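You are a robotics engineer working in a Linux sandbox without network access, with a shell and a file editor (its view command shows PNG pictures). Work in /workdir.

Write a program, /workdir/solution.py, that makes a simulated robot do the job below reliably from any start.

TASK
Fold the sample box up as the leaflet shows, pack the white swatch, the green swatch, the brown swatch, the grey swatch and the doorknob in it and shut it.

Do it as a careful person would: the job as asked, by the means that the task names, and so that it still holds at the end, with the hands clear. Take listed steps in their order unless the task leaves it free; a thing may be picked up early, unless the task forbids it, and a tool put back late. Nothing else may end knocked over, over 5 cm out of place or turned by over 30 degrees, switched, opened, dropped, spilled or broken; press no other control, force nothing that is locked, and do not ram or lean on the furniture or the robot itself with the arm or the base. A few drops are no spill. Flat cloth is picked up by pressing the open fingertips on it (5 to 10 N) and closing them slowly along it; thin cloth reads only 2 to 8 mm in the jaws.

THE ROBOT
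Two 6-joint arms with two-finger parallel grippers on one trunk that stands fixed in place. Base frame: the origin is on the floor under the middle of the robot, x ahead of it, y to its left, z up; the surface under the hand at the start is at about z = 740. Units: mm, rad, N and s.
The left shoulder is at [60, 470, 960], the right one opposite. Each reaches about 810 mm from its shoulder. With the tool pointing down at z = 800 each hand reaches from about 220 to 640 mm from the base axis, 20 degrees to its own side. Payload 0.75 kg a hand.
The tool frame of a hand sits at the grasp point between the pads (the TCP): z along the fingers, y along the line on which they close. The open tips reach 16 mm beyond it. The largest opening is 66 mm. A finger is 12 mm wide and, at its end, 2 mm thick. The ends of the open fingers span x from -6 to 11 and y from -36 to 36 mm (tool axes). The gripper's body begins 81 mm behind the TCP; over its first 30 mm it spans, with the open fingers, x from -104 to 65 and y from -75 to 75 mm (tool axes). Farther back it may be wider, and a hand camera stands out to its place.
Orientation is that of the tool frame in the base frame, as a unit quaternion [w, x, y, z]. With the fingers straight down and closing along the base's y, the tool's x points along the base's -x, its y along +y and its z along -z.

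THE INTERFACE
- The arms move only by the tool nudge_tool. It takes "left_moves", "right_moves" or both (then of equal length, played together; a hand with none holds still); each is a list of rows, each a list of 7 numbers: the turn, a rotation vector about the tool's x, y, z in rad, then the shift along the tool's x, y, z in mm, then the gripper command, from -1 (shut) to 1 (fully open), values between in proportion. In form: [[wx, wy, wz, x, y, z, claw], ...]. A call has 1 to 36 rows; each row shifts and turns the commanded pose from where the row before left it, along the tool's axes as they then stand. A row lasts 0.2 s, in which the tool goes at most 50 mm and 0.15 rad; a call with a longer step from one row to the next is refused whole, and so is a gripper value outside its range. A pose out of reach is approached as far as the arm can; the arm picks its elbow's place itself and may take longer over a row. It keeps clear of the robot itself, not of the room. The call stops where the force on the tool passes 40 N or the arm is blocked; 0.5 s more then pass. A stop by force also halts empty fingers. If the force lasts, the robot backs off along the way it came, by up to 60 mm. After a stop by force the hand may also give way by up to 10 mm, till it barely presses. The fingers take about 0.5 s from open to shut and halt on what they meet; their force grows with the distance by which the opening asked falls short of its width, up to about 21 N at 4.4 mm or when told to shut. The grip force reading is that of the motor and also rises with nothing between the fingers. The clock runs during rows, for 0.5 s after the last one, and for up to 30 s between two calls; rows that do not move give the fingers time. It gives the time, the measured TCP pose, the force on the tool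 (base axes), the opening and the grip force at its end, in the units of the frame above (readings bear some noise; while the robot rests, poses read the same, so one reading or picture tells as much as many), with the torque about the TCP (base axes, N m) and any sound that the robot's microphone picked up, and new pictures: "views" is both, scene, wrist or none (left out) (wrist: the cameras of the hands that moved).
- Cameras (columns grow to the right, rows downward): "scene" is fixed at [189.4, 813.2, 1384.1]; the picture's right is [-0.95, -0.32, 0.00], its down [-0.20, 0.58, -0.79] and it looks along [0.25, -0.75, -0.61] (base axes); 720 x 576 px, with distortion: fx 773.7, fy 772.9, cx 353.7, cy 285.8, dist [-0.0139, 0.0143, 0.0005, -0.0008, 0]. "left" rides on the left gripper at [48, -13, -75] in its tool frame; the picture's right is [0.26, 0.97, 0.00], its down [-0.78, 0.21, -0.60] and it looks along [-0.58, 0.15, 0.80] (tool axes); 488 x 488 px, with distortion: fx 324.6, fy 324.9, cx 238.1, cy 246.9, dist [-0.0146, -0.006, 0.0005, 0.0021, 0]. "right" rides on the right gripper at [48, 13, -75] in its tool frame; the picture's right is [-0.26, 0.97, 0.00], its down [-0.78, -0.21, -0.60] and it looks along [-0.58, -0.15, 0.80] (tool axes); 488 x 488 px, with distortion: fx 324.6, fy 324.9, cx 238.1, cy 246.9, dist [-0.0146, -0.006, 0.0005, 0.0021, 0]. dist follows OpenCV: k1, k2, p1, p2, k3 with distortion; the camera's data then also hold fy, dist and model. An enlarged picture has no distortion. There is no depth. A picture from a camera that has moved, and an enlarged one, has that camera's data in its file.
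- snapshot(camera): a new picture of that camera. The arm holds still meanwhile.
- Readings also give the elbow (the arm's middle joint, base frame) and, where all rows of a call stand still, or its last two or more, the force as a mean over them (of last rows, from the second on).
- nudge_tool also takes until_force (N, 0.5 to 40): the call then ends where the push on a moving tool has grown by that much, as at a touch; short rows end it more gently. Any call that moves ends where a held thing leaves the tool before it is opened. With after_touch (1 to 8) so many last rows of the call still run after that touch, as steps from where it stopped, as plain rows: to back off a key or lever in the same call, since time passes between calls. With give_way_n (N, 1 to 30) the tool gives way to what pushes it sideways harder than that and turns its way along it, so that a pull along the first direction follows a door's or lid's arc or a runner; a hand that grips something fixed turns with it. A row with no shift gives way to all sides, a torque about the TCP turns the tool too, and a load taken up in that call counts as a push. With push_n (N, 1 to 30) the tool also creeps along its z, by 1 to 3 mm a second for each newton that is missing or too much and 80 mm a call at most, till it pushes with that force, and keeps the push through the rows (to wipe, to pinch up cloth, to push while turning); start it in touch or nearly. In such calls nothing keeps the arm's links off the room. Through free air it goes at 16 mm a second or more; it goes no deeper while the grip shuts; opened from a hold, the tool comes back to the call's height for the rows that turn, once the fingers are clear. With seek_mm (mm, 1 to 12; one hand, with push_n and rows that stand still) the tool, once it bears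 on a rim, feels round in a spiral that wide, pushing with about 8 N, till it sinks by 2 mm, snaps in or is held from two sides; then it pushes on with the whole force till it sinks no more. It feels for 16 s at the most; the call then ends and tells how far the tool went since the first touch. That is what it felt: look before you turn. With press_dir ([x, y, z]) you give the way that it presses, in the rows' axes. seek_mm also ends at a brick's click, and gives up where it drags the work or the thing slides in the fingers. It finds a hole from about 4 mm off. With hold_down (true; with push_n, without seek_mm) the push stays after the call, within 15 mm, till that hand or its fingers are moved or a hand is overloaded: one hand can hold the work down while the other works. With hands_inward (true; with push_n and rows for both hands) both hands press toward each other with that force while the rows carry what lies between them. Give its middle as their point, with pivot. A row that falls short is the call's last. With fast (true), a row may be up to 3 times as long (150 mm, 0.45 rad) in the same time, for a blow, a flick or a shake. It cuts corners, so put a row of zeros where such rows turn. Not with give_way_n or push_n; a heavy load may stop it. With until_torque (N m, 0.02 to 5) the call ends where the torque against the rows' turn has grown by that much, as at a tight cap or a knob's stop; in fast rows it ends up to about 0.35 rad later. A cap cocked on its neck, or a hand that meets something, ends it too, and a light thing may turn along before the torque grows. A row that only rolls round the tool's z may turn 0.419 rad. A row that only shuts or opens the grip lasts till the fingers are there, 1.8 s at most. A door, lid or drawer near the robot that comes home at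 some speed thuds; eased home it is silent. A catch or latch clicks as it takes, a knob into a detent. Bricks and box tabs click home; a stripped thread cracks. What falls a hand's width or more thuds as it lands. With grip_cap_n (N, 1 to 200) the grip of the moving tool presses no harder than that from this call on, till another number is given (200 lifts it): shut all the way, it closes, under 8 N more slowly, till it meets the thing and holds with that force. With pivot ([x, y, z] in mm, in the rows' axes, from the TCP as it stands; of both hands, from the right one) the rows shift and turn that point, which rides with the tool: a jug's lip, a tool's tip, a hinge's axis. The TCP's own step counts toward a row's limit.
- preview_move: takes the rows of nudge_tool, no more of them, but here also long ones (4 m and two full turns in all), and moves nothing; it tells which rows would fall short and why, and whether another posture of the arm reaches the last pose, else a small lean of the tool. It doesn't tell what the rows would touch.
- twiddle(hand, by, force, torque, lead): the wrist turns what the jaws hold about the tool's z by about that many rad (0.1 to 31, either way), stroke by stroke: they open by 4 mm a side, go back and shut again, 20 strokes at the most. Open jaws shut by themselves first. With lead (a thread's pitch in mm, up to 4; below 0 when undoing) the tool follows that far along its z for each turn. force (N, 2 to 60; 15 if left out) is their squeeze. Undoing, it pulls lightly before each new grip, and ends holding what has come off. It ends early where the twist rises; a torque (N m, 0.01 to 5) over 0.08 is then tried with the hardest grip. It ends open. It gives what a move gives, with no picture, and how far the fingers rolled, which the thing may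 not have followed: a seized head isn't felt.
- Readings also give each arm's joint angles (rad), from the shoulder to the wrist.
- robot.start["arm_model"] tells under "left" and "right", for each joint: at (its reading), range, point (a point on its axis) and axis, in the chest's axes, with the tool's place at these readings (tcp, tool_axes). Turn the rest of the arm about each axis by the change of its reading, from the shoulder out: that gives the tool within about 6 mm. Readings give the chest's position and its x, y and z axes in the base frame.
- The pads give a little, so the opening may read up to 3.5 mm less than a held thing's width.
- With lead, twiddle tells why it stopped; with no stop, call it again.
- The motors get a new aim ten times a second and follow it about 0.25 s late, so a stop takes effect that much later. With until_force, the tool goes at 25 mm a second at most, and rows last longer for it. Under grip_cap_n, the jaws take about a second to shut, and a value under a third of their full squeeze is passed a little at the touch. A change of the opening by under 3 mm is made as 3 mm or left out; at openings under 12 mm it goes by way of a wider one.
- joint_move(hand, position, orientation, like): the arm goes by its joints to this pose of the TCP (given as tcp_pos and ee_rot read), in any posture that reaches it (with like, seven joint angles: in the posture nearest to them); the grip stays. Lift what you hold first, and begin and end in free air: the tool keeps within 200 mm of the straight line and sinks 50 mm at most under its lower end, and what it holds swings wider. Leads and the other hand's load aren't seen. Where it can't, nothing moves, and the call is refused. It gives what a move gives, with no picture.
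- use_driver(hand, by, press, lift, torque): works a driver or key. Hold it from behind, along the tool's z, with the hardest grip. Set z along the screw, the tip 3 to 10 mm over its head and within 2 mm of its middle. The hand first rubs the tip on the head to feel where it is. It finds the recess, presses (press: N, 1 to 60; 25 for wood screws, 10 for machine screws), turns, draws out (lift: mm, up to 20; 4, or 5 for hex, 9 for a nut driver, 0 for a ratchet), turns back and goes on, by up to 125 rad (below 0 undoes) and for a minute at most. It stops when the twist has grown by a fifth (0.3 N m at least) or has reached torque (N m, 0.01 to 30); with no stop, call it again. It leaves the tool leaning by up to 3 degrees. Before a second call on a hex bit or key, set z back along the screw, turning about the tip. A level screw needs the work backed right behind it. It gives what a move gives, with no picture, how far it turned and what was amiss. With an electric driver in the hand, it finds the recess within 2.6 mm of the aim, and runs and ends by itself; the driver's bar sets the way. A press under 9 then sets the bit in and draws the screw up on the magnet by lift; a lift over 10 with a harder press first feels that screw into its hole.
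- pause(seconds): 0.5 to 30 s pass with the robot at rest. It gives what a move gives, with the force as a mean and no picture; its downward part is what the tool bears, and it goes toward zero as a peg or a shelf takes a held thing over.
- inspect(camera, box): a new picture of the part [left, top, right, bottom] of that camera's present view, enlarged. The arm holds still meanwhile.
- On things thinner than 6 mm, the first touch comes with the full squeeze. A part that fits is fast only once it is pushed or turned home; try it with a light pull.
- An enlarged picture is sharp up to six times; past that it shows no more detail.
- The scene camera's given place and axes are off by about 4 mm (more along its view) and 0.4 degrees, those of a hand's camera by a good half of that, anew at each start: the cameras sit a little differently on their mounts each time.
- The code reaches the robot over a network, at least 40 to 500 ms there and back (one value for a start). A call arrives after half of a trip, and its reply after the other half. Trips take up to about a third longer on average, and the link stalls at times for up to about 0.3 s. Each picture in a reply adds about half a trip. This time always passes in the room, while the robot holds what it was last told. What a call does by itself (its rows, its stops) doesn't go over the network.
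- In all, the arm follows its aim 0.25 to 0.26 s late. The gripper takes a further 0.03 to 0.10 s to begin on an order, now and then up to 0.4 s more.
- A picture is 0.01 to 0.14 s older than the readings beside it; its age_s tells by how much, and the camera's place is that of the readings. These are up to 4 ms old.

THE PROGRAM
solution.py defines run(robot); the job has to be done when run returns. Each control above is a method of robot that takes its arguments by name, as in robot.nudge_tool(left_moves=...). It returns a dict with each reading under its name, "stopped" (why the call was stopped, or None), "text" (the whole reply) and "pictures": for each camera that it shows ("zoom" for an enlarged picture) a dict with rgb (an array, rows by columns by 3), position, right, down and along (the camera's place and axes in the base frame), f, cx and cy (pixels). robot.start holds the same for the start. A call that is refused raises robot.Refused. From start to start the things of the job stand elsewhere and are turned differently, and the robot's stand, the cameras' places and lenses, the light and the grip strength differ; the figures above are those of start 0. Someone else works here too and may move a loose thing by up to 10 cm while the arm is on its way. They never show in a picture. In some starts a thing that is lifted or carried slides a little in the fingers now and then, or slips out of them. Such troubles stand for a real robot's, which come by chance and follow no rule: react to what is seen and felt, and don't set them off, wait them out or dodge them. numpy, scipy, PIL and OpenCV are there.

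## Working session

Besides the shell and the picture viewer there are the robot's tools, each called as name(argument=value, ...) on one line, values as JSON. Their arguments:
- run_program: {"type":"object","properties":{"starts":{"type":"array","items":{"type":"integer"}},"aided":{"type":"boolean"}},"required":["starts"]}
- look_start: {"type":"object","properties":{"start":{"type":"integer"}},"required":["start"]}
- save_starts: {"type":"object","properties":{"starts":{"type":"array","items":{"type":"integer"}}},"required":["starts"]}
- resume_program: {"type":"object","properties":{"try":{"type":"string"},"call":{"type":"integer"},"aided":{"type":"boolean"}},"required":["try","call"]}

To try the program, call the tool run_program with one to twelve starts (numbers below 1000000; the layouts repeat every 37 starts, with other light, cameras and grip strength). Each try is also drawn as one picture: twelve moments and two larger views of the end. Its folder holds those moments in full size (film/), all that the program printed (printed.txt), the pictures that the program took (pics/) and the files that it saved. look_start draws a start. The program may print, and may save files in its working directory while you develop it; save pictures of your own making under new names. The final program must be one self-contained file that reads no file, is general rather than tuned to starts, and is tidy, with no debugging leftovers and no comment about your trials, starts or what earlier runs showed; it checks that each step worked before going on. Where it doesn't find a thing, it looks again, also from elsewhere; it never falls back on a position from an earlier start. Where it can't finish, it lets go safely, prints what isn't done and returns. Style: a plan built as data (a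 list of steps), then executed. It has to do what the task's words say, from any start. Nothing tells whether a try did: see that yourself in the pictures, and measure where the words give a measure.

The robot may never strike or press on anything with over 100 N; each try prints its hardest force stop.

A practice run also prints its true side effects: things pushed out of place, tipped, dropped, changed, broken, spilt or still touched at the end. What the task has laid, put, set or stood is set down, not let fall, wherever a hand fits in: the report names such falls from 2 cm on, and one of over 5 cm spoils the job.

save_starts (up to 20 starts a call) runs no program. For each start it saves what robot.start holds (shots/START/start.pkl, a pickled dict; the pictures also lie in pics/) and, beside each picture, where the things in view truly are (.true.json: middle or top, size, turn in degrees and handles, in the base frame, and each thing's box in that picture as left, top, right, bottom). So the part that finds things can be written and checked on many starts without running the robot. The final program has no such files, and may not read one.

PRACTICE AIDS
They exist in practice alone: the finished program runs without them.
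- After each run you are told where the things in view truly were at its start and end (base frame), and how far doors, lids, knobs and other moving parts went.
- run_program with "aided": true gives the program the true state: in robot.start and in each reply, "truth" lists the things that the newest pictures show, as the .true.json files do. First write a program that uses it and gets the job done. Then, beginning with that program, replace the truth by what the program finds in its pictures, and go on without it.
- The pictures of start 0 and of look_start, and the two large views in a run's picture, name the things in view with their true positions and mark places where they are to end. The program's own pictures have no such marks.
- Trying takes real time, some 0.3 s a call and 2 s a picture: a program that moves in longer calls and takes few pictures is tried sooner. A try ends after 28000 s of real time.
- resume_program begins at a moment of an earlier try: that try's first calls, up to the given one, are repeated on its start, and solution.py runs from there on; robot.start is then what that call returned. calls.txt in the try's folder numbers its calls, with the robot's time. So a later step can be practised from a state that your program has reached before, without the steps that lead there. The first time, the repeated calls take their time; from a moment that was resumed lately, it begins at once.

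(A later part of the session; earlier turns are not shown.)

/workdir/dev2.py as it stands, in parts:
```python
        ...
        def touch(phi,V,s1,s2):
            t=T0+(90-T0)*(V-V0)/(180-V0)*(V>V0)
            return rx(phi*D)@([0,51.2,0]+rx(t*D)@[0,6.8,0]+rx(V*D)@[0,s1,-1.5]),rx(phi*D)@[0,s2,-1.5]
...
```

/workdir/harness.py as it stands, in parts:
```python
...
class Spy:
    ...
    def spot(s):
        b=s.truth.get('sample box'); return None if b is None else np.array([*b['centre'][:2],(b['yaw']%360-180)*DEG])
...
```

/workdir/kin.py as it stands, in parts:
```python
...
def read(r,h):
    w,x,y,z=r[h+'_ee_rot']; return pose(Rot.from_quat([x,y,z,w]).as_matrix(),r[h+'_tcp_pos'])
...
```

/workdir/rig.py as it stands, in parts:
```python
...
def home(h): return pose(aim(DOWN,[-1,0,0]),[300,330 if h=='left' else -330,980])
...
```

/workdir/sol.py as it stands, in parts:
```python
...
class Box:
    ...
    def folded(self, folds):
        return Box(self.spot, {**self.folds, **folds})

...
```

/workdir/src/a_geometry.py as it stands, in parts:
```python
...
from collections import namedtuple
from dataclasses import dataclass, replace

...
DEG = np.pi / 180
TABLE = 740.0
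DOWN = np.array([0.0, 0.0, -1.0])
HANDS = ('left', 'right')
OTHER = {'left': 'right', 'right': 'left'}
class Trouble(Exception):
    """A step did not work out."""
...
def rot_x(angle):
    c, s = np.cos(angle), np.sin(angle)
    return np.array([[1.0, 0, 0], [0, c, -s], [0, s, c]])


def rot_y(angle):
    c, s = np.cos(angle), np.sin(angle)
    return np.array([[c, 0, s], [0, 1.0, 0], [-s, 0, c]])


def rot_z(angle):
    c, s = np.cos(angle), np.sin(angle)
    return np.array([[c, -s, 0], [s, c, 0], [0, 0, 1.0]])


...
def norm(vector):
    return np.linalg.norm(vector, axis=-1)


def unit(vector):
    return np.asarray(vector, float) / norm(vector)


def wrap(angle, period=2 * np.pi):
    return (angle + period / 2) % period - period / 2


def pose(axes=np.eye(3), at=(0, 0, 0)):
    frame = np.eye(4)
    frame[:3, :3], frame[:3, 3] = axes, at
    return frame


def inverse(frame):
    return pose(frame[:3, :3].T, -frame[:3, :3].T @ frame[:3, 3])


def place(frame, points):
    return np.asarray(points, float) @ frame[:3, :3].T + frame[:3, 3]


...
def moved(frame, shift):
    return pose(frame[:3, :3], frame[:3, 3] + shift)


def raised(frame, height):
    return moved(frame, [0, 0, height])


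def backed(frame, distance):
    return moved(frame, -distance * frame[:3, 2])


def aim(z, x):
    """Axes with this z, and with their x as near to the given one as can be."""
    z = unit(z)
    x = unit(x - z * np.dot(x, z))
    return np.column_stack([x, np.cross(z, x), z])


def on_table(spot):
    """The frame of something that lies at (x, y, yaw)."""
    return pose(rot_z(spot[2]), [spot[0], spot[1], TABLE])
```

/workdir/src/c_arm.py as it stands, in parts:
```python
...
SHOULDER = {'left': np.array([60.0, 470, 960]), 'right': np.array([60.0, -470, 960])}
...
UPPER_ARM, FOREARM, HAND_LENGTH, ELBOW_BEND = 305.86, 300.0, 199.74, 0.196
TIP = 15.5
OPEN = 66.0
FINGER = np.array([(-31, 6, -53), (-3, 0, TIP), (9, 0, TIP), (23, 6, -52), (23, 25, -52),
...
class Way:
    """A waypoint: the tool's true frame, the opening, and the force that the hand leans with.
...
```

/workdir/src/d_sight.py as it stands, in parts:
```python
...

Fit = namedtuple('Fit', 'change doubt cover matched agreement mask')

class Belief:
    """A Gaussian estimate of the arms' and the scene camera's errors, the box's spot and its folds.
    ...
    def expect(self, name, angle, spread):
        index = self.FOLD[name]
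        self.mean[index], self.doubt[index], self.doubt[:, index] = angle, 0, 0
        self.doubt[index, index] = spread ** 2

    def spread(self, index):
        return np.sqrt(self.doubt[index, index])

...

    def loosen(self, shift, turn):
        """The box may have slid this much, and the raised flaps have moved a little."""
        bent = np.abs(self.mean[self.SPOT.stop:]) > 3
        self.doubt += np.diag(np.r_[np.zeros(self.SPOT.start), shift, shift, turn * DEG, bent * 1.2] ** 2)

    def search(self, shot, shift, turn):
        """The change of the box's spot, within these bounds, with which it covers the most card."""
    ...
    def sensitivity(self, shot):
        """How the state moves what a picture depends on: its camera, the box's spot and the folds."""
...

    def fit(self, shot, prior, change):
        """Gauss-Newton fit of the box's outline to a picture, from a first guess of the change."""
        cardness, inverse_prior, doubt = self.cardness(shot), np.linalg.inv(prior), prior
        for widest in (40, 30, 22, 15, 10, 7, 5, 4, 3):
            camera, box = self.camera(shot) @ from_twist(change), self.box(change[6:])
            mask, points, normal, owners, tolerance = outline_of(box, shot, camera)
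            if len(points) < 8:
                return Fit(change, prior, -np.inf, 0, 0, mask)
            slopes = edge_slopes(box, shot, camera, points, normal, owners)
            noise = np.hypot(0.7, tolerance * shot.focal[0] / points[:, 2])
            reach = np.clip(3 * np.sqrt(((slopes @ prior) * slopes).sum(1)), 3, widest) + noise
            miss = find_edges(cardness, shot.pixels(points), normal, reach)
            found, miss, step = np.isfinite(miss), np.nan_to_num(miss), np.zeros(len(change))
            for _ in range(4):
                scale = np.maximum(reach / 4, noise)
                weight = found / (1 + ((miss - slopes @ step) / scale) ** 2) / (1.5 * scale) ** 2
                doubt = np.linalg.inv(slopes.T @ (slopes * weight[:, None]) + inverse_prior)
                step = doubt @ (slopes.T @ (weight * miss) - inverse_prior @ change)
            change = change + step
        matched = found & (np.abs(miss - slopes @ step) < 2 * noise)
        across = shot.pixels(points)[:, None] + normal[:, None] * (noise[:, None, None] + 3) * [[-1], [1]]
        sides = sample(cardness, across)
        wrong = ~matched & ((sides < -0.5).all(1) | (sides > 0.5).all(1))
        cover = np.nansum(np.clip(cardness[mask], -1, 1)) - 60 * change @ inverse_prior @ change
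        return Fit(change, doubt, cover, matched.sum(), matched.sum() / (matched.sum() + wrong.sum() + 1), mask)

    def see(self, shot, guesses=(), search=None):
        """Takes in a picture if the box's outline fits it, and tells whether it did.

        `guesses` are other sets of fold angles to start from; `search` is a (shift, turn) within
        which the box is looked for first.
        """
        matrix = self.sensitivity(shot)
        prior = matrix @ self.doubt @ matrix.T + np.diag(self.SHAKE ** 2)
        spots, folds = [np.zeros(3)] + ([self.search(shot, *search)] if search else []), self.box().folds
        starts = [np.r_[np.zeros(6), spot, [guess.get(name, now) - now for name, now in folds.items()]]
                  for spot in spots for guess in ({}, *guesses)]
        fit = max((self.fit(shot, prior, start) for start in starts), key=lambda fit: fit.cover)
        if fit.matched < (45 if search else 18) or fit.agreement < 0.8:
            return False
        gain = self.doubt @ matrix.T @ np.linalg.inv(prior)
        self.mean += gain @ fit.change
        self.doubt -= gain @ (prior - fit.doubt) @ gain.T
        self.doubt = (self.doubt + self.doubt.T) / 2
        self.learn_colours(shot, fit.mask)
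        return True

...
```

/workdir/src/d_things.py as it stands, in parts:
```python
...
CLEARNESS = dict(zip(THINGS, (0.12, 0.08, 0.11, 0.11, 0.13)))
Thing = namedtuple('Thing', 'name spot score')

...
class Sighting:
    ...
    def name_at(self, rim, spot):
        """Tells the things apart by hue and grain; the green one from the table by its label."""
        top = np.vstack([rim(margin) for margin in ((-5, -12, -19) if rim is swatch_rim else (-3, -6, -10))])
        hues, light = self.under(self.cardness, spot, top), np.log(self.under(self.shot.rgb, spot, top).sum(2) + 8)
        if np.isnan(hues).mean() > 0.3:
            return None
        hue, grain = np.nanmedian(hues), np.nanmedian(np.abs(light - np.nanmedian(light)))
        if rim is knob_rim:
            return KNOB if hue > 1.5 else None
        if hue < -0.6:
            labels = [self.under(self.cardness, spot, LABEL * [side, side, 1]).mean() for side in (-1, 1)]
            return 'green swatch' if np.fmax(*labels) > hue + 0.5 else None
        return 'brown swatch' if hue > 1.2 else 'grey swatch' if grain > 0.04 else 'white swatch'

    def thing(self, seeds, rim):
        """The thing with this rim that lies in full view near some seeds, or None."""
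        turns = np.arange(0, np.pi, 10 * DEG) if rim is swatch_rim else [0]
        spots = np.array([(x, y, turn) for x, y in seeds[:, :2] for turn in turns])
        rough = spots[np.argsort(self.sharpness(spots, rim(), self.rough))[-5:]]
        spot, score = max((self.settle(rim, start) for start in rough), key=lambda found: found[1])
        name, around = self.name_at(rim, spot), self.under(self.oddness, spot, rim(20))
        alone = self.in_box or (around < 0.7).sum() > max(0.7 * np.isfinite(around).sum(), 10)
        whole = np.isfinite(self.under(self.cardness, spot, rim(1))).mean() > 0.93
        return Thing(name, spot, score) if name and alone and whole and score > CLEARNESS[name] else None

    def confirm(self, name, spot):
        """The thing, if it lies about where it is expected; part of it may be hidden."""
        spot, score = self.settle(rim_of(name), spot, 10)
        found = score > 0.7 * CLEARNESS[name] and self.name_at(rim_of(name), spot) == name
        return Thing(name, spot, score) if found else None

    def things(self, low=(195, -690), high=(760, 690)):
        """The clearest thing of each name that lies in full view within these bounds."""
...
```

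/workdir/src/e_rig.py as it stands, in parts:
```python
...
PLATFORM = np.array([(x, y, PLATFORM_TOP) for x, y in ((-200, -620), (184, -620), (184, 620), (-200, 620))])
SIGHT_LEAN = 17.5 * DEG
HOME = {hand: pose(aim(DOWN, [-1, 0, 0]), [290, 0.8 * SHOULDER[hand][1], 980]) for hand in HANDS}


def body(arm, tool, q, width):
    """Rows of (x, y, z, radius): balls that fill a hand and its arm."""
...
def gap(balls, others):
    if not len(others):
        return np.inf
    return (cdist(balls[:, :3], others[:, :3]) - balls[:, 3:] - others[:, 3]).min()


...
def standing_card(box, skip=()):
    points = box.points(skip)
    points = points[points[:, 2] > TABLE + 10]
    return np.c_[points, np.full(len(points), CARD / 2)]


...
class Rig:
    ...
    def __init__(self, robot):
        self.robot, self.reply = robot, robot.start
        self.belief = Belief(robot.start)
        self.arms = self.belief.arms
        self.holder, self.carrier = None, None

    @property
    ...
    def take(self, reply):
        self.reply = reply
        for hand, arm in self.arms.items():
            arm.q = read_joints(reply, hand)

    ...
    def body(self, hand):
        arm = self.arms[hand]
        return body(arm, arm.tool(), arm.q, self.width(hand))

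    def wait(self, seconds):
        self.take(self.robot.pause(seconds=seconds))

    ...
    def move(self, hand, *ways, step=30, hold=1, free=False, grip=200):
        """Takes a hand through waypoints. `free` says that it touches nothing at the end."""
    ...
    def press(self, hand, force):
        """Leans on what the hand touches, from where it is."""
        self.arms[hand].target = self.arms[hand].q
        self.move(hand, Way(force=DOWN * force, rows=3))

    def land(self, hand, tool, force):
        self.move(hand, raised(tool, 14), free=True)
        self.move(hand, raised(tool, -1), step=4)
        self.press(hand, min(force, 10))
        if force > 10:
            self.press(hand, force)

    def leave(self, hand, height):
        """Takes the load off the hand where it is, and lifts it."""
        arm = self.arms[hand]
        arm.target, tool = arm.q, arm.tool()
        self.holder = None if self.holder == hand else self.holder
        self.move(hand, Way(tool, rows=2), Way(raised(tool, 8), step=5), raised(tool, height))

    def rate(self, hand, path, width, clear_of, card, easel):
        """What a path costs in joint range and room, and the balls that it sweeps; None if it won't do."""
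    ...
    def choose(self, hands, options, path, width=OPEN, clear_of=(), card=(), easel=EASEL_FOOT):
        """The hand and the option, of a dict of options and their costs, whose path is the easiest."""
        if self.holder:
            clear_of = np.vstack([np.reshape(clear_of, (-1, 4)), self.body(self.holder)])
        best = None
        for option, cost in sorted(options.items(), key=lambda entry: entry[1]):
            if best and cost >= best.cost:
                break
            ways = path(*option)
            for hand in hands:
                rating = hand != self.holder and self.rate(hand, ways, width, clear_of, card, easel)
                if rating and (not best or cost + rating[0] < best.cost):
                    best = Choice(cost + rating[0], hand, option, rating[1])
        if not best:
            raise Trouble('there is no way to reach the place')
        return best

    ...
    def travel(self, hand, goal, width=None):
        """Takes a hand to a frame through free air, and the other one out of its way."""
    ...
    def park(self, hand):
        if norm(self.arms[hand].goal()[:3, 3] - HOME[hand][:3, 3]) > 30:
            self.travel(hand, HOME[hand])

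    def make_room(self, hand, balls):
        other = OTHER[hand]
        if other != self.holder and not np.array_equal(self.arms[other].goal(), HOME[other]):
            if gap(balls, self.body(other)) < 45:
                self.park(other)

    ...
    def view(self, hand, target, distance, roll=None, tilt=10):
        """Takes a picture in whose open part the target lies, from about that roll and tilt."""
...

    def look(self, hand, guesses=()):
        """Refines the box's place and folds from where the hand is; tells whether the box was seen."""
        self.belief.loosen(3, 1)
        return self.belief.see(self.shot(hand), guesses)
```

```bash
cd /workdir && python3 - <<'E'
import re
def sub(f,a,b,n=1):
    s=open(f).read(); assert a in s,(f,a); open(f,'w').write(s.replace(a,b,n))
# ---- geometry
sub('src/a_geometry.py','def wrap(','''def turned(degrees):
    """The complex factor that turns a point y + iz of a cross-section."""
    return np.exp(1j * DEG * degrees)


def wrap(''')
# ---- sight
f='src/d_sight.py'
sub(f,"Fit = namedtuple('Fit', 'change doubt cover matched agreement mask')","Fit = namedtuple('Fit', 'guess change doubt cover matched wrong mask')")
sub(f,'''    def fit(self, shot, prior, change):
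        """Gauss-Newton fit of the box's outline to a picture, from a first guess of the change."""
        cardness, inverse_prior, doubt = self.cardness(shot), np.linalg.inv(prior), prior
''','''    def fit(self, shot, prior, guess, spot):
        """Gauss-Newton fit of the box's outline to a picture, for a guessed change of the folds."""
        cardness, inverse_prior, doubt = self.cardness(shot), np.linalg.inv(prior), prior
        change, offset = np.r_[np.zeros(6), spot, 0 * guess], np.r_[np.zeros(3), guess]
''')
sub(f,"self.box(change[6:])\n","self.box(change[6:] + offset)\n")
sub(f,"return Fit(change, prior, -np.inf, 0, 0, mask)","return Fit(guess, change, prior, -np.inf, 0, 0, mask)")
sub(f,"        return Fit(change, doubt, cover, matched.sum(), matched.sum() / (matched.sum() + wrong.sum() + 1), mask)",
"        return Fit(guess, change, doubt, cover - 400 * guess.any(), matched.sum(), wrong.sum(), mask)")
s=open(f).read(); a=s.index('        """Takes in a picture if'); b=s.index("        gain = self.doubt @ matrix.T @ np.linalg.inv(prior)")
s=s[:a]+'''        """Takes in a picture if the box's outline fits it. True if it does, None if too little shows.

        `guesses` are other sets of fold angles that may hold; `search` is a (shift, turn) within
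        which the box is looked for first.
        """
        matrix = self.sensitivity(shot)
        prior = matrix @ self.doubt @ matrix.T + np.diag(self.SHAKE ** 2)
        spots, folds = [np.zeros(3)] + ([self.search(shot, *search)] if search else []), self.box().folds
        changes = [np.array([guess.get(name, now) - now for name, now in folds.items()]) for guess in ({}, *guesses)]
        fit = max((self.fit(shot, prior, change, spot) for spot in spots for change in changes),
                  key=lambda fit: fit.cover)
        if fit.matched < max(45 if search else 18, 4 * fit.wrong):
            return False if fit.wrong > 8 else None
        self.mean[self.SPOT.stop:] += fit.guess
'''+s[b:]
open(f,'w').write(s)
sub(f,'''    def loosen(self, shift, turn):
        """The box may have slid this much, and the raised flaps have moved a little."""''','''    def loosen(self, shift, turn, fold=1.2):
        """The box may have slid and turned this much, and its raised flaps have moved."""''')
sub(f,"bent * 1.2]","bent * fold]")
# ---- things
f='src/d_things.py'
sub(f,"return 'green swatch' if np.fmax(*labels) > hue + 0.5 else None","return None if np.max(labels) < hue + 0.5 else 'green swatch'")
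sub(f,"'name spot score'","'name spot score in_box'")
sub(f,"        return Thing(name, spot, score) if name and alone and whole and score > CLEARNESS[name] else None","""        found = name and alone and whole and score > CLEARNESS[name]
        return Thing(name, spot, score, self.in_box) if found else None""")
sub(f,"return Thing(name, spot, score) if found else None\n\n    def things","return Thing(name, spot, score, self.in_box) if found else None\n\n    def things")
# ---- rig
f='src/e_rig.py'
sub(f,"        self.holder, self.carrier = None, None\n","        self.engaged, self.carrier, self.carried_from = set(), None, None\n        self.guesses, self.clicks = [], 0\n")
sub(f,"        self.reply = reply\n        for hand","        self.reply = reply\n        self.clicks += sum(line.count('click') for line in reply['text'].splitlines() if line.startswith('heard'))\n        for hand")
sub(f,"        self.holder = None if self.holder == hand else self.holder\n","        self.engaged.discard(hand)\n")
sub(f,'''        if self.holder:
            clear_of = np.vstack([np.reshape(clear_of, (-1, 4)), self.body(self.holder)])
        best = None
''','''        clear_of = np.vstack([np.reshape(clear_of, (-1, 4)), *map(self.body, self.engaged - set(hands))])
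        best = None
''')
sub(f,"rating = hand != self.holder and self.rate(","rating = self.rate(")
sub(f,"if other != self.holder and not","if other not in self.engaged and not")
s=open(f).read(); a=s.index("    def look(self, hand")
s=s[:a]+'''    def foresee(self, folds, spread=5, otherwise=None):
        """Notes the fold angles that a move should leave, and those that it leaves if it fails."""
        self.guesses = [otherwise or {name: self.box.folds[name] for name in folds}]
        for name, angle in folds.items():
            self.belief.expect(name, angle, spread)

    def look(self, hand):
        """Refines the box's place and folds from where the hand is; tells whether the picture fits."""
        self.belief.loosen(3, 1)
        return self.belief.see(self.shot(hand), self.guesses)

    def find_box(self):
        """Looks for the box afresh, with the scene camera and from above."""
        belief, fitting = self.belief, 0
        for hand in HANDS:
            self.park(hand)
        belief.loosen(50, 12, 5)
        belief.see(self.shot('scene'), self.guesses, (130, 30))
        for hand, (u, v), roll in BOX_VIEWS:
            shot = self.view(hand, place(self.box.frame, [u, v, 30]), 320, roll)
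            lost = belief.spread(belief.SPOT.start) > 20
            fitting += bool(belief.see(shot, self.guesses, (130, 30) if lost else (30, 8)))
            if fitting == 2:
                return
        raise Trouble('the box is not to be seen as it should be')

    def check(self, hand):
        """Looks at the box from where the hand is, and from farther off if that shows too little."""
        if self.look(hand):
            return
        for roll in (0, 60, -60):
            shot = self.view(hand, place(self.box.frame, [0, 0, 30]), 280, roll)
            self.belief.loosen(8, 2, 3)
            if self.belief.see(shot, self.guesses, (30, 8)):
                return
        raise Trouble('the box is not where it was')

    def approach(self, hand, hover, width):
        """Takes a hand to hover(), a frame that depends on the box, and looks at the box from there."""
        before = self.box.spot
        self.travel(hand, hover(), width)
        if self.look(hand) is False:
            self.check(hand)
        if norm(self.box.spot[:2] - before[:2]) > 25:
            raise Trouble('the box has moved')
        if norm(hover()[:3, 3] - self.arms[hand].goal()[:3, 3]) > 6:
            self.travel(hand, hover(), width)

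    def let_go(self):
        """Sets down what is carried, and takes both hands off whatever they touch."""
        if self.carrier and self.width(self.carrier) > 20:
            self.travel(self.carrier, raised(self.carried_from, 40))
            self.move(self.carrier, self.carried_from, step=8)
        self.carrier = None
        for hand in sorted(HANDS, key=lambda hand: self.arms[hand].width == 0):
            arm = self.arms[hand]
            if gap(self.body(hand), standing_card(self.box)) > 40 and arm.tool()[2, 3] > TABLE + 90:
                continue
            arm.target, tool = arm.q, arm.tool()
            width = self.width(hand)
            with suppress(Trouble):
                self.move(hand, Way(tool, min(width + 20, OPEN) if width > 1 else 0, rows=3))
                self.move(hand, backed(tool, 60), step=15)
            with suppress(Trouble):
                self.move(hand, raised(arm.goal(), 60))
        self.engaged.clear()
'''
s=s.replace("SIGHT_LEAN = 17.5 * DEG\n","""SIGHT_LEAN = 17.5 * DEG
BOX_VIEWS = [('left', (0, 60), 0), ('right', (0, -120), 0), ('left', (0, 0), 60), ('right', (0, -60), -60),
             ('left', (-60, 120), -60), ('right', (-60, -200), 60)]
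""")
open(f,'w').write(s)
sub('src/a_geometry.py','from dataclasses','from contextlib import suppress\nfrom dataclasses')
sub('src/c_arm.py','TIP = 15.5\n','TIP, TIP_CENTRE = 15.5, 3.7\n')
E
cat > src/f_fold.py <<'E'


# ---------------------------------------------------------------------------- holding and sliding

FACINGS = (1, -1)


def tips(axes, point, across=0, along=0):
    """The tool's frame when its tips, this far across and along from their middle, are at a point."""
    return pose(axes, point - axes @ [TIP_CENTRE + along, across, TIP])


def astride(crease, stance, roll, point, outward=0):
    """The tool's frame with its jaws across a crease, rolled about it by an angle.

    The stance is (place along the crease, lean along it, facing). `point` is y + iz in the crease's
    frame: where the tips are, taken `outward` from their middle.
    """
    along, lean, facing = stance
    axes = rot_x(roll * DEG) @ rot_y(lean * DEG) @ np.diag([facing, -facing, -1])
    return crease @ tips(axes, [along, point.real, point.imag], -facing * outward, 5 * facing * np.sign(lean))


def stances(places, leans, lean_cost):
    return {(along, lean, facing): 0.3 * rank + lean_cost * abs(lean)
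            for rank, along in enumerate(places) for lean in leans for facing in FACINGS}


def seated(job, hand, crease, stance, depth):
    """With the inner tip on the card: the crease's frame as if that tip were at `depth`, and its true depth."""
    planned = astride(crease, stance, 0, -depth + 1j, -OPEN / 2)
    tip = place(inverse(planned) @ crease, [stance[0], -depth, 1])
    along, y, z = place(inverse(crease) @ job.arms[hand].tool(), tip)
    return crease @ pose(at=[along - stance[0], y + depth, z - 1]), -y


def pinch(job, hand, tool):
    """Goes to a frame astride a flap and shuts the jaws on it."""
    job.move(hand, tool, step=15, free=True)
    job.move(hand, Way(width=0, rows=3), hold=2)
    if not 0.8 < job.width(hand) < 9:
        raise Trouble('the fingers have missed the card')


def hold_down(job, hand, spots, clear_of, force):
    """Keeps the box in place with shut fingertips, at one of some spots of its flat parts."""
    def path(rank, tilt, swing, roll):
        point = place(job.box.frame, [*spots[rank], CARD])
        heading = np.arctan2(*(point - SHOULDER[hand])[1::-1])
        axes = rot_z(heading + swing * DEG) @ rot_y(np.pi - tilt * DEG) @ rot_z(roll * DEG)
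        tool = raised(tips(axes, point), np.abs(axes[2, :2]) @ [5, 2])
        return [raised(tool, 70), tool]

    options = {(rank, tilt, swing, roll): 0.3 * rank + 0.08 * tilt + 0.005 * abs(roll)
               for rank in range(len(spots)) for tilt in (10, 20, 30, 40) for swing in (-40, -20, 0, 20, 40)
               for roll in (0, 90, -90, 150, -150)}
    option = job.choose([hand], options, path, 0, clear_of, standing_card(job.box)).option
    job.approach(hand, lambda: path(*option)[0], 0)
    job.land(hand, path(*option)[1], force)
    job.engaged.add(hand)


def slide(job, goal):
    """Takes the box by a raised side wall and slides it to a spot."""
    def path(wall, *stance):
        box = job.box
        angle = box.folds[wall]
        grasp = inverse(box.frame) @ astride(box.crease(wall), stance, angle - 90, 24 * turned(angle))
        frames = [on_table(box.spot + (goal - box.spot) * part) @ grasp for part in np.linspace(0, 1, 5)]
        return [raised(frames[0], 60), *frames, raised(frames[-1], 60)]

    options = {(wall, *stance): cost for wall in SIDES if job.box.folds[wall] > 60
               for stance, cost in stances((0, 20, -20, 40, -40, 60, -60), range(-30, 31, 10), 0.15).items()}
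    _, hand, option, balls = job.choose(HANDS, options, path, 40)
    job.make_room(hand, balls)
    job.approach(hand, lambda: path(*option)[0], 43)
    _, grasp, *frames, above = path(*option)
    pinch(job, hand, grasp)
    job.belief.loosen(8, 3)
    job.move(hand, *[raised(frame, 1) for frame in frames], step=8)
    job.belief.mean[Belief.SPOT] = goal
    job.move(hand, Way(width=33, rows=3), above)
    job.check(hand)


def bring_box(job, station):
    """Sees to it that the box lies at a station (x, y, yaw in degrees)."""
    goal = np.array(station) * [1, 1, DEG]
    for _ in range(3):
        off = job.box.spot - goal
        if norm(off[:2]) < 10 and abs(off[2]) < 4 * DEG:
            return
        slide(job, goal)
    raise Trouble('the box does not follow the hand')


# ---------------------------------------------------------------------------- creasing flaps

SIDES = ('near side', 'far side')
Flap = namedtuple('Flap', 'length places last_stroke goal')
FLAPS = {
    'near side': Flap(51, (0, 20, -20, 40, -40), 137, 74),
    'far side': Flap(51, (0, -20, 20, -40, 40), 137, 74),
    'top': Flap(50.1, (-15, 0, 15), 122, 54),
    'near wing': Flap(42.5, (-235, -250, -220), 164, 92),
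    'far wing': Flap(42.5, (250, 235, 265), 164, 92),
    'tuck': Flap(42.7, (0, 15, -15), 122, 59),
}
TOP_WIDTH = 6.8
STEEPEST_ROLL = 45


def bend_of(box, name):
    """A flap's angle; the top of the front wall and the inner wall count as one flap."""
    return box.folds[name] + (box.folds['inner'] if name == 'top' else 0)


def creased(job, name):
    return bend_of(job.box, name) >= FLAPS[name].goal


def section(name, angle):
    """The root and the edge of a flap's outer face, as y + iz in its crease's frame."""
    root = TOP_WIDTH * turned(angle / 2) if name == 'top' else 0
    return root + turned(angle) * (np.array([0, FLAPS[name].length]) - 0.5j * CARD)


def opening(name, angle, depth, roll):
    """The opening at which the outer finger meets a flap, with the inner tip `depth` inside its crease."""
    root, edge = (section(name, angle) + depth - 0.5j * CARD) * turned(-roll)
    at_tip = np.interp(0, [root.imag, edge.imag], [root.real, edge.real]) if root.imag < 0 < edge.imag else -np.inf
    return max(edge.real - edge.imag * np.tan(5 * DEG), at_tip)


def first_roll(angle):
    return np.interp(angle, [1, 4, 12, 40], [-2.6, -2.2, 0, 3])


def stroke_depth(name, angle):
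    """How far inside the crease the inner tip can stand, with the outer one clear of the flap's edge."""
    margin = 4.5 if name == 'top' else 6.5 if angle < 20 else 4
    deepest = 11 if angle < 5 else FLAPS[name].length * (0.8 if FLAPS[name].last_stroke < 160 else 0.88)
    return min(OPEN - section(name, angle)[1].real - margin, deepest)


def stroke_rolls(name, depth, start, end):
    """(angle, roll) pairs at which the outer finger carries the flap's edge along without sliding."""
    def edge(angle):
        return section(name, angle)[1] + depth - 0.5j * CARD

    first = first_roll(start)
    height = max((edge(start) * turned(-first)).imag, 0)
    for angle in np.linspace(start, end, max(2, int((end - start) / 6) + 1)):
        roll = (np.angle(edge(angle)) - np.arcsin(min(1, height / abs(edge(angle))))) / DEG
        least = np.interp(angle - start, [0, 35], [first, STEEPEST_ROLL]) if start > 45 else first
        yield angle, np.clip(roll, least, STEEPEST_ROLL)


def stroke(job, hand, name, stance):
    """Bends a flap further: the inner fingertip pins the card while the hand rolls round it."""
    start, crease = bend_of(job.box, name), job.box.crease(name)
    if start < 26:
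        end, grip, squeeze, dwell = (25 if start < 5 and name != 'top' else start + 49), 7, 8, 3
    elif start < 50:
        end, grip, squeeze, dwell = 120, 12, 4, 1
    else:
        end, grip, squeeze, dwell = FLAPS[name].last_stroke, 200, 0, 5
    depth = stroke_depth(name, start)

    def at(roll, width):
        return astride(crease, stance, roll, -depth + 1j, -width / 2)

    job.move(hand, raised(at(first_roll(start), OPEN), section(name, start)[1].imag + 14))
    job.land(hand, at(first_roll(start), OPEN), 22)
    crease, true_depth = seated(job, hand, crease, stance, depth)
    away = max(unit((crease[:3, 3] - SHOULDER[hand]) * [1, 1, 0]) @ crease[:3, 1], 0)
    ways = []
    for angle, roll in stroke_rolls(name, true_depth, start, end):
        width = opening(name, angle, true_depth, roll)
        if start < 50:
            force = DOWN * (24 + 5 * away - 4 * (end > 100)) - crease[:3, 1] * (3 + 5 * away)
        else:
            force = DOWN * np.interp(angle, [90, 150], [17, 22])
        ways.append(Way(at(roll, width), width - squeeze, force))
    springs_to = max(0.59 * end - (13 if name == 'top' else 0.5 if dwell > 3 else 5.5), start)
    job.foresee({name: springs_to - (bend_of(job.box, name) - job.box.folds[name])}, 3 + 0.12 * (springs_to - start))
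    job.move(hand, replace(ways[0], force=DOWN * 20, rows=2), step=3, hold=3, grip=grip)
    job.move(hand, *ways[1:], step=7, hold=2, grip=grip)
    job.wait(dwell)
    width = min(job.width(hand) + 25, OPEN)
    tip = inverse(crease) @ job.arms[hand].tool() @ inverse(ways[-1].tool) @ crease
    crease = crease @ pose(at=[0, place(tip, [stance[0], -depth, 1])[1] + depth, 0])
    job.move(hand, Way(at(roll, width), width, DOWN * 10), Way(at(3, OPEN), OPEN, DOWN * 10), step=8)
    job.leave(hand, section(name, springs_to)[1].imag + 14)
    if springs_to > 55:
        job.move(hand, moved(job.arms[hand].goal(), crease[:3, :3] @ [0, -35, 10]))
    job.belief.loosen(2, 1)
    job.check(hand)


def crease_path(job, name, stance):
    crease = job.box.crease(name)
    frames = [astride(crease, stance, roll, -9 + 1.5j, -width / 2)
              for roll, width in ((-2.6, 66), (10, 66), (20, 66), (33, 66), (45, 50), (45, 0))]
    return [raised(frames[0], section(name, bend_of(job.box, name))[1].imag + 50), *frames]


def choose_crease(job, name):
    options = stances(FLAPS[name].places, (0, 6, -6, 12, -12), 0.5)
    return job.choose(HANDS, options, lambda *stance: crease_path(job, name, stance))


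def crease_flap(job, name):
    """Creases a flap stroke by stroke, until it stays at its angle."""
    _, hand, stance, balls = choose_crease(job, name)
    job.make_room(hand, balls)
    job.approach(hand, lambda: crease_path(job, name, stance)[0], OPEN)
    for _ in range(8):
        if creased(job, name):
            return
        hover = crease_path(job, name, stance)[0]
        if norm(hover[:2, 3] - job.arms[hand].goal()[:2, 3]) > 85 or job.arms[hand].goal()[2, 3] > TABLE + 130:
            job.travel(hand, hover, OPEN)
        stroke(job, hand, name, stance)
    raise Trouble(f'the {name} does not stay up')


def first_side(job):
    """Raises the side wall that is easier to reach where the blank lies, to have a handle on it."""
    costs = {}
    for name in SIDES:
        with suppress(Trouble):
            costs[name] = choose_crease(job, name).cost - 0.5 * job.box.folds[name]
    if not costs:
        raise Trouble('neither side wall can be reached')
    crease_flap(job, min(costs, key=costs.get))


def turn_ear(job, hand, name, end, spots):
    """Pinches an ear and swings it in past square, while the other hand holds the blank."""
    side, height = PANELS[name].parent, 15 if end < 140 else 31

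    def frames(facing, lean, angles):
        for angle in angles:
            flap = job.box.folded({side: 89, name: angle}).flap(name)
            point = place(flap, [np.sign(flap[2, 0]) * (PANELS[side].crease + height), 42, 0])
            z = DOWN + unit((point - SHOULDER[hand]) * [1, 1, 0]) * np.tan(lean * DEG)
            yield tips(aim(z - flap[:3, 2] * (z @ flap[:3, 2]), flap[:3, 1] * facing), point)

    def path(facing, lean):
        swing = list(frames(facing, lean, np.linspace(job.box.folds[name], end, 12)))
        return [raised(swing[0], 75 - height), *swing]

    options = {(facing, lean): 0.1 * lean for facing in FACINGS for lean in (0, 12, 24)}
    _, _, option, balls = job.choose([hand], options, path, 30)
    hold_down(job, OTHER[hand], spots, balls, 16)
    job.approach(hand, lambda: path(*option)[0], 43)
    _, grasp, *swing = path(*option)
    pinch(job, hand, grasp)
    rest = 0.58 * end
    job.foresee({name: rest})
    job.move(hand, *swing, step=10)
    job.wait(5)
    back = list(frames(*option, np.linspace(end, rest + 3, 5)))
    job.move(hand, *back[1:], Way(width=23, rows=3), Way(raised(back[-1], 85 - height), step=25), step=12)
    job.check(hand)
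    job.leave(OTHER[hand], 80)
    if job.box.folds[name] < rest - 20:
        raise Trouble(f'the {name} has not stayed in')


# ---------------------------------------------------------------------------- the double front wall

WALL_HEIGHT = 51.2
LOCKED = {'front': 89.5, 'top': 90, 'inner': 90, 'near side': 89.5, 'far side': 89.5,
          'near front ear': 90, 'far front ear': 90}
SPRUNG = {'front': 48, 'top': 60, 'inner': 30, 'near side': 82, 'far side': 79,
          'near front ear': 82, 'far front ear': 78}


class Brace:
    """A hand that stands astride a side wall and holds it upright, so that its ear lies low."""
    DEPTH = 35

    def __init__(self, job, hand, name, places, clear_of):
        def path(roll, *stance):
            frames = [astride(job.box.crease(name), stance, roll, 1.5j - self.DEPTH, -width / 2)
                      for width in (OPEN, opening(name, 90, self.DEPTH, roll))]
            return [raised(frames[0], 70), *frames]

        options = {(roll, *stance): cost + 0.1 * roll for roll in (6, 15, 25)
                   for stance, cost in stances(places, range(-30, 31, 10), 0.1).items()}
        option = job.choose([hand], options, path, 60, clear_of, standing_card(job.box, (name,))).option
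        job.approach(hand, lambda: path(*option)[0], OPEN)
        job.land(hand, path(*option)[1], 20)
        job.engaged.add(hand)
        self.job, self.hand, self.name, self.roll, self.stance = job, hand, name, option[0], option[1:]
        self.crease, self.depth = seated(job, hand, job.box.crease(name), self.stance, self.DEPTH)

    def way(self, width, force):
        return Way(astride(self.crease, self.stance, self.roll, 1j - self.DEPTH, -width / 2), width, DOWN * force)

    def hold(self, angle):
        way = self.way(opening(self.name, angle, self.depth, self.roll), 20)
        self.job.move(self.hand, replace(way, width=way.width + 1.5), step=3)
        self.job.belief.expect(self.name, angle - 3, 3)

    def release(self):
        self.job.move(self.hand, self.way(OPEN, 12), step=5)
        self.job.leave(self.hand, 80)


def at_front(job, facing, outer_tip, roll, width, force=0j):
    """A waypoint astride the front wall; the tip and the force are y + iz in its crease's frame."""
    crease = job.box.crease('front')
    return Way(astride(crease, (0, 0, facing), roll, outer_tip, width / 2), width,
               crease[:3, :3] @ [0, force.real, force.imag])


def over_front(job, facing, angle, reach, height, force):
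    """The outer tip holds the front wall upright; the inner one has the inner wall rolled to an angle."""
    top = WALL_HEIGHT + TOP_WIDTH * turned(min(88, angle - 8))
    outer_tip = CARD / 2 + 1j * height
    span = outer_tip - 1j * (top + turned(angle) * (reach - 0.5j * CARD))
    return at_front(job, facing, outer_tip, min(np.angle(span) / DEG, 0), abs(span), force)


def fork_path(job, facing):
    """The outer finger slips under the front wall and stands it up; the inner one lays its top level."""
    entry = turned(job.box.folds['front']) * (40 - 17j)
    entry = entry.real + 1j * max(entry.imag, 6)
    return ([at_front(job, facing, entry + offset, -52, OPEN) for offset in (35 + 65j, 35 + 15j, 0)]
            + [at_front(job, facing, turned(angle) * (38 - 0.5j * CARD), roll, OPEN, force)
               for angle, roll, force in ((62, -55, -3 + 1j), (80, -58, -6 + 0j), (90.7, -58, -8 + 0j))]
            + [over_front(job, facing, 60, 28, 38, -8 + 0j), over_front(job, facing, 68, 30, 36, -7 - 12j)])


def roll_path(job, facing):
    """The jaws close and stand up, and so roll the inner wall down over the ears."""
    keys = ((95, 32, 34, -1 - 6j), (115, 33, 30, -1 - 8j), (130, 34, 26, -1 - 9j), (145, 35, 22, -9j))
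    return [over_front(job, facing, *key) for key in keys] + [at_front(job, facing, 1.5 + 16j, 0, 28, -3j)]


def lift_path(job, facing):
    """The front wall is drawn up by the inner wall."""
    box, frames = job.box, []
    for part in np.linspace(0, 1, 8):
        front, top = box.folds['front'], box.folds['top']
        flap = box.folded({'front': front + (72 - front) * part, 'top': top - 5 * part}).flap('inner')
        frames.append(tips(aim(-flap[:3, 1], flap[:3, 0] * facing), place(flap, [-30, 26, 0])))
    return [backed(frames[0], 45), *frames]


def lift_front(job, hand, facing):
    job.approach(hand, lambda: lift_path(job, facing)[0], 43)
    _, *frames = lift_path(job, facing)
    pinch(job, hand, frames[0])
    job.foresee({'front': 35, 'top': job.box.folds['top'] - 3}, 4)
    job.move(hand, *frames[1:], step=10)
    job.wait(5)
    away = backed(frames[-4], 45)
    job.move(hand, *frames[-2:-5:-1], Way(width=43, rows=3), Way(away, step=25), raised(away, 30), step=12)
    job.check(hand)
    if job.box.folds['front'] < 22:
        raise Trouble('the front wall has not come up')


def squeeze_tabs(job, hand, facing):
    """Draws the inner wall's foot along the floor, easing its load, until the tabs are over their slots."""
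    job.move(hand, at_front(job, facing, 1.5 + 5j, 0, 29, -2 - 6j), step=4, hold=3)
    tip = place(inverse(job.box.crease('front')) @ job.arms[hand].tool(), [0, 0, TIP])
    outer_tip = 1.5 + 1j * tip[2]
    for width, force in ((22, 0j), (20, 10j), (16, 10 + 12j), (12, 20 + 12j), (10, 22 + 16j),
                         (10, 25 + 18j), (10, 27 + 12j), (10, 27 + 20j)):
        job.move(hand, replace(at_front(job, facing, outer_tip, 0, width, force), width=0), step=4, hold=3)
        job.wait(3)
        if job.width(hand) < 12:
            job.move(hand, replace(at_front(job, facing, outer_tip - 2j, 0, 10, -14j), width=0), step=4, hold=3)
            return
    raise Trouble('the tabs have not reached their slots')


def roll_front(job, hand):
    """Raises the front wall and rolls the inner wall over both ears until its tabs click home."""
    helper, options, flat = OTHER[hand], {(facing,): 0 for facing in FACINGS}, job.box.folds['front'] < 22
    lift = job.choose([hand], options, lambda facing: lift_path(job, facing), 30) if flat else None
    fork = job.choose([hand], options, lambda facing: fork_path(job, facing)[2:] + roll_path(job, facing))
    facing = fork.option[0]
    brace = Brace(job, helper, 'far side', (20, 35, 0), np.vstack([fork.balls, lift.balls]) if flat else fork.balls)
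    brace.hold(89)
    if flat:
        lift_front(job, hand, *lift.option)
    job.approach(hand, lambda: fork_path(job, facing)[0].tool, OPEN)
    _, lower, *ways = fork_path(job, facing)
    job.engaged.add(hand)
    job.foresee({'front': 86, 'top': 73, 'inner': 3, 'near front ear': 100, 'far front ear': 90}, 4, SPRUNG)
    job.move(hand, replace(lower, step=15), *ways, step=7)
    brace.hold(92)
    brace.release()
    job.belief.loosen(7, 2, 3)
    brace = Brace(job, helper, 'near side', (-20, -35, 0), fork.balls)
    brace.hold(92)
    job.move(hand, *roll_path(job, facing), step=7)
    job.foresee({**LOCKED, 'top': 97, 'inner': 50}, 2, SPRUNG)
    brace.release()
    hold_down(job, helper, [(0, 20), (0, 0), (-20, 20), (0, -20)], (), 32)
    squeeze_tabs(job, hand, facing)
    job.foresee(LOCKED, 1, SPRUNG)
    job.move(hand, Way(width=40, rows=3))
    job.leave(hand, 80)
    job.belief.loosen(4, 2)
    job.check(hand)
    if job.box.folds['front'] < 80:
        raise Trouble('the front wall has sprung open')

    def on_top():
        return at_front(job, facing, -3.4 + 54j, 0, 0).tool

    job.move(hand, Way(raised(on_top(), 25), 0, rows=3))
    job.land(hand, on_top(), 25)
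    job.wait(3)
    job.leave(hand, 70)
    job.leave(helper, 80)
    job.check(hand)
    if job.box.folds['front'] < 80:
        raise Trouble('the front wall has sprung open')
E
cat > src/g_lid.py <<'E'


# ---------------------------------------------------------------------------- the lid

SHUT = {'back': 89.5, 'lid': 89.5, 'tuck': 88, 'near wing': 92, 'far wing': 92}


def on_outside(name, folds, distance, off=CARD / 2):
    """The point v + iz of a flap's outer face, this far from its crease, in the box's frame."""
    box = Box(np.zeros(3), folds)
    return complex(*place(inverse(box.frame) @ box.flap(name), [0, distance, -off])[1:])


def in_profile(job, point, pointing, facing):
    """Tips at v + iz, the fingers at an angle from straight down towards +v, closing along u."""
    z = np.array([0, np.sin(pointing * DEG), -np.cos(pointing * DEG)])
    return job.box.frame @ tips(aim(z, np.cross([facing, 0, 0], z)), [0, point.real, point.imag])


def spanning(job, rear_tip, front_tip, facing, force=0j, slack=0):
    """A waypoint with the two tips at these points v + iz."""
    across, middle, frame = front_tip - rear_tip, (front_tip + rear_tip) / 2, job.box.frame
    axes = aim([0, across.imag, -across.real], [facing, 0, 0])
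    return Way(frame @ tips(axes, [0, middle.real, middle.imag]), abs(across) + slack,
               frame[:3, :3] @ [0, force.real, force.imag])


def hold_front(job, hand):
    """Keeps the box down by the top of its front wall, where the lid has room to come over."""
    def path(facing):
        tool = in_profile(job, 88 + 57.5j, -45, facing)
        return [raised(tool, 50), tool]

    option = job.choose([hand], {(facing,): 0 for facing in FACINGS}, path, 0).option
    job.approach(hand, lambda: path(*option)[0], 0)
    job.land(hand, path(*option)[1], 18)
    job.engaged.add(hand)


def raise_back(job, hand):
    """Swings the back wall and the lid up by a wing, so that they stay off the table."""
    name = 'near wing'

    def path(facing, slant):
        frames = []
        for angle in np.linspace(job.box.folds['back'], 92, 9):
            box = job.box.folded({'back': angle, name: min(job.box.folds[name], 97)})
            wing, lean = box.flap(name), (slant + 0.12 * angle) * DEG
            z = -wing[:3, 1] * np.cos(lean) + wing[:3, 0] * np.sin(lean)
            frames.append(tips(aim(z, np.cross(wing[:3, 2], z) * facing), place(wing, [-235, 24, 0])))
        return [backed(frames[0], 50), *frames]

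    options = {(facing, slant): 0.1 * (45 - slant) for facing in FACINGS for slant in (35, 40, 45)}
    hold_front(job, OTHER[hand])
    option = job.choose([hand], options, path, 20).option
    job.approach(hand, lambda: path(*option)[0], 26)
    _, *frames = path(*option)
    pinch(job, hand, frames[0])
    job.foresee({'back': 33, 'lid': 0}, 5)
    job.move(hand, *frames[1:], step=14)
    job.wait(5)
    job.move(hand, *frames[-2:-6:-1], Way(width=26, rows=3), Way(backed(frames[-5], 70), step=25), step=14)
    job.leave(OTHER[hand], 70)
    job.check(hand)
    if job.box.folds['back'] < 20:
        raise Trouble('the back wall has not stayed up')


def push_path(job, facing):
    """Shut fingertips stand the back wall up and bring the lid most of the way over."""
    start = job.box.folds['back'], job.box.folds['lid']
    keys = [(*start, 140, 75, 25), (*start, 140, 75, 3), (55, 0, 140, 75, 3), (72, 0, 110, 75, 3),
            (90, 0, 100, 70, 3), (90, 15, 100, 65, 3), (90, 30, 100, 60, 3), (90, 46, 100, 52, 3),
            (90, 64, 100, 48, 3)]
    keys = keys[:2] + [(max(back, start[0]), max(lid, start[1]), *rest) for back, lid, *rest in keys[2:]]
    frames = [in_profile(job, on_outside('lid', {'back': back, 'lid': lid}, distance, off), pointing, facing)
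              for back, lid, distance, pointing, off in keys]
    behind = moved(frames[0], job.box.frame[:3, 1] * -80)
    return [raised(behind, 120), behind, *frames]


def tuck_path(job, facing):
    """The jaws span the lid's edge, bend the tuck flap under and lead it in behind the front wall."""
    def astride_edge(lid, tuck, reach, force=0j, slack=0):
        folds = {'back': 90, 'lid': lid, 'tuck': tuck}
        return spanning(job, on_outside('lid', folds, 145), on_outside('tuck', folds, reach), facing, force, slack)

    def on_lid(lid, slope):
        rear_tip = on_outside('lid', {'back': 90, 'lid': lid}, 152)
        return spanning(job, rear_tip, rear_tip + 34 * turned(-slope), facing, -4j)

    tuck = job.box.folds['tuck']
    above = astride_edge(np.clip(job.box.folds['lid'], 55, 66), tuck, 30, slack=15)
    return [replace(above, tool=backed(above.tool, 50)), astride_edge(66, tuck, 30),
            astride_edge(67, 88, 30, -3 - 1j), astride_edge(69, 106, 30, -6 - 1j),
            astride_edge(75, 106, 27, -5 - 3j), astride_edge(81, 101, 20, -5 - 4j), on_lid(84, 15), on_lid(90, 2)]


def shut_lid(job, pusher):
    """Brings the lid over with its wings inside the walls, and tucks its flap in."""
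    hand, options, before = OTHER[pusher], {(facing,): 0 for facing in FACINGS}, dict(job.box.folds)
    hold_front(job, hand)
    job.engaged.discard(hand)
    facing = job.choose([pusher], options, lambda facing: push_path(job, facing), 0).option[0]
    job.engaged.add(hand)
    job.approach(pusher, lambda: push_path(job, facing)[0], 0)
    _, *frames = push_path(job, facing)
    job.move(pusher, *frames[:2], free=True)
    job.engaged.add(pusher)
    ajar = {'back': 49, 'lid': 22, 'tuck': before['tuck']}
    job.foresee({'back': 90, 'lid': 61, 'near wing': 92, 'far wing': 94}, 2.5, ajar)
    job.move(pusher, *frames[2:], step=12)
    job.leave(hand, 8)
    job.move(hand, backed(job.arms[hand].goal(), 70))
    job.belief.loosen(5, 1)
    option = job.choose([hand], options, lambda facing: tuck_path(job, facing), 40).option
    job.move(hand, raised(job.arms[hand].goal(), 70))
    job.approach(hand, lambda: tuck_path(job, *option)[0].tool, tuck_path(job, *option)[0].width)
    _, first, *ways = tuck_path(job, *option)
    job.move(hand, first, step=8)
    job.engaged.add(hand)
    stop, rearward = in_profile(job, -95 + 42j, 53, facing), -job.box.frame[:3, 1]
    job.move(pusher, backed(job.arms[pusher].goal(), 50), raised(moved(stop, 60 * rearward), 60),
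             moved(stop, 25 * rearward), Way(stop, step=6), step=20)
    job.move(hand, *ways, step=6)
    job.press(hand, 10)
    job.foresee(SHUT, 2, ajar)
    job.guesses.append({'lid': 74})
    job.move(pusher, backed(stop, 70))
    job.wait(6)
    job.leave(hand, 80)
    job.engaged.clear()
    job.wait(5)
    job.find_box()
    if min(job.box.folds['back'], job.box.folds['lid']) < 84:
        raise Trouble('the lid is not shut')
E
git -C /workdir status 2>/dev/null | head -2; cat src/g_steps.py > /tmp/g_steps.py
```

```text
(no output)
```

```bash
cd /workdir && ls -la src && wc -l src/*.py && tail -30 src/e_rig.py && tail -12 src/g_lid.py && ls /tmp/g_steps.py
```

```text
total 104
drwxr-xr-x 2 agent agent  4096 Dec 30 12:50 .
drwxr-xr-x 9 agent agent  4096 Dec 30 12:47 ..
-rw-r--r-- 1 agent agent  3096 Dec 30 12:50 a_geometry.py
-rw-r--r-- 1 agent agent  4741 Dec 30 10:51 b_box.py
-rw-r--r-- 1 agent agent 10998 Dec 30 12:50 c_arm.py
-rw-r--r-- 1 agent agent 15094 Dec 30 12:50 d_sight.py
-rw-r--r-- 1 agent agent  6831 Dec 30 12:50 d_things.py
-rw-r--r-- 1 agent agent 16132 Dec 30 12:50 e_rig.py
-rw-r--r-- 1 agent agent 19672 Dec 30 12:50 f_fold.py
-rw-r--r-- 1 agent agent  6506 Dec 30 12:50 g_lid.py
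-rw-r--r-- 1 agent agent  1232 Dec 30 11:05 g_steps.py
  123 src/a_geometry.py
  105 src/b_box.py
  213 src/c_arm.py
  277 src/d_sight.py
  127 src/d_things.py
  329 src/e_rig.py
  426 src/f_fold.py
  136 src/g_lid.py
   31 src/g_steps.py
 1767 total

    def approach(self, hand, hover, width):
        """Takes a hand to hover(), a frame that depends on the box, and looks at the box from there."""
        before = self.box.spot
        self.travel(hand, hover(), width)
        if self.look(hand) is False:
            self.check(hand)
        if norm(self.box.spot[:2] - before[:2]) > 25:
            raise Trouble('the box has moved')
        if norm(hover()[:3, 3] - self.arms[hand].goal()[:3, 3]) > 6:
            self.travel(hand, hover(), width)

    def let_go(self):
        """Sets down what is carried, and takes both hands off whatever they touch."""
        if self.carrier and self.width(self.carrier) > 20:
            self.travel(self.carrier, raised(self.carried_from, 40))
            self.move(self.carrier, self.carried_from, step=8)
        self.carrier = None
        for hand in sorted(HANDS, key=lambda hand: self.arms[hand].width == 0):
            arm = self.arms[hand]
            if gap(self.body(hand), standing_card(self.box)) > 40 and arm.tool()[2, 3] > TABLE + 90:
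                continue
            arm.target, tool = arm.q, arm.tool()
            width = self.width(hand)
            with suppress(Trouble):
                self.move(hand, Way(tool, min(width + 20, OPEN) if width > 1 else 0, rows=3))
                self.move(hand, backed(tool, 60), step=15)
            with suppress(Trouble):
                self.move(hand, raised(arm.goal(), 60))
        self.engaged.clear()
    job.move(hand, *ways, step=6)
    job.press(hand, 10)
    job.foresee(SHUT, 2, ajar)
    job.guesses.append({'lid': 74})
    job.move(pusher, backed(stop, 70))
    job.wait(6)
    job.leave(hand, 80)
    job.engaged.clear()
    job.wait(5)
    job.find_box()
    if min(job.box.folds['back'], job.box.folds['lid']) < 84:
        raise Trouble('the lid is not shut')
/tmp/g_steps.py
```

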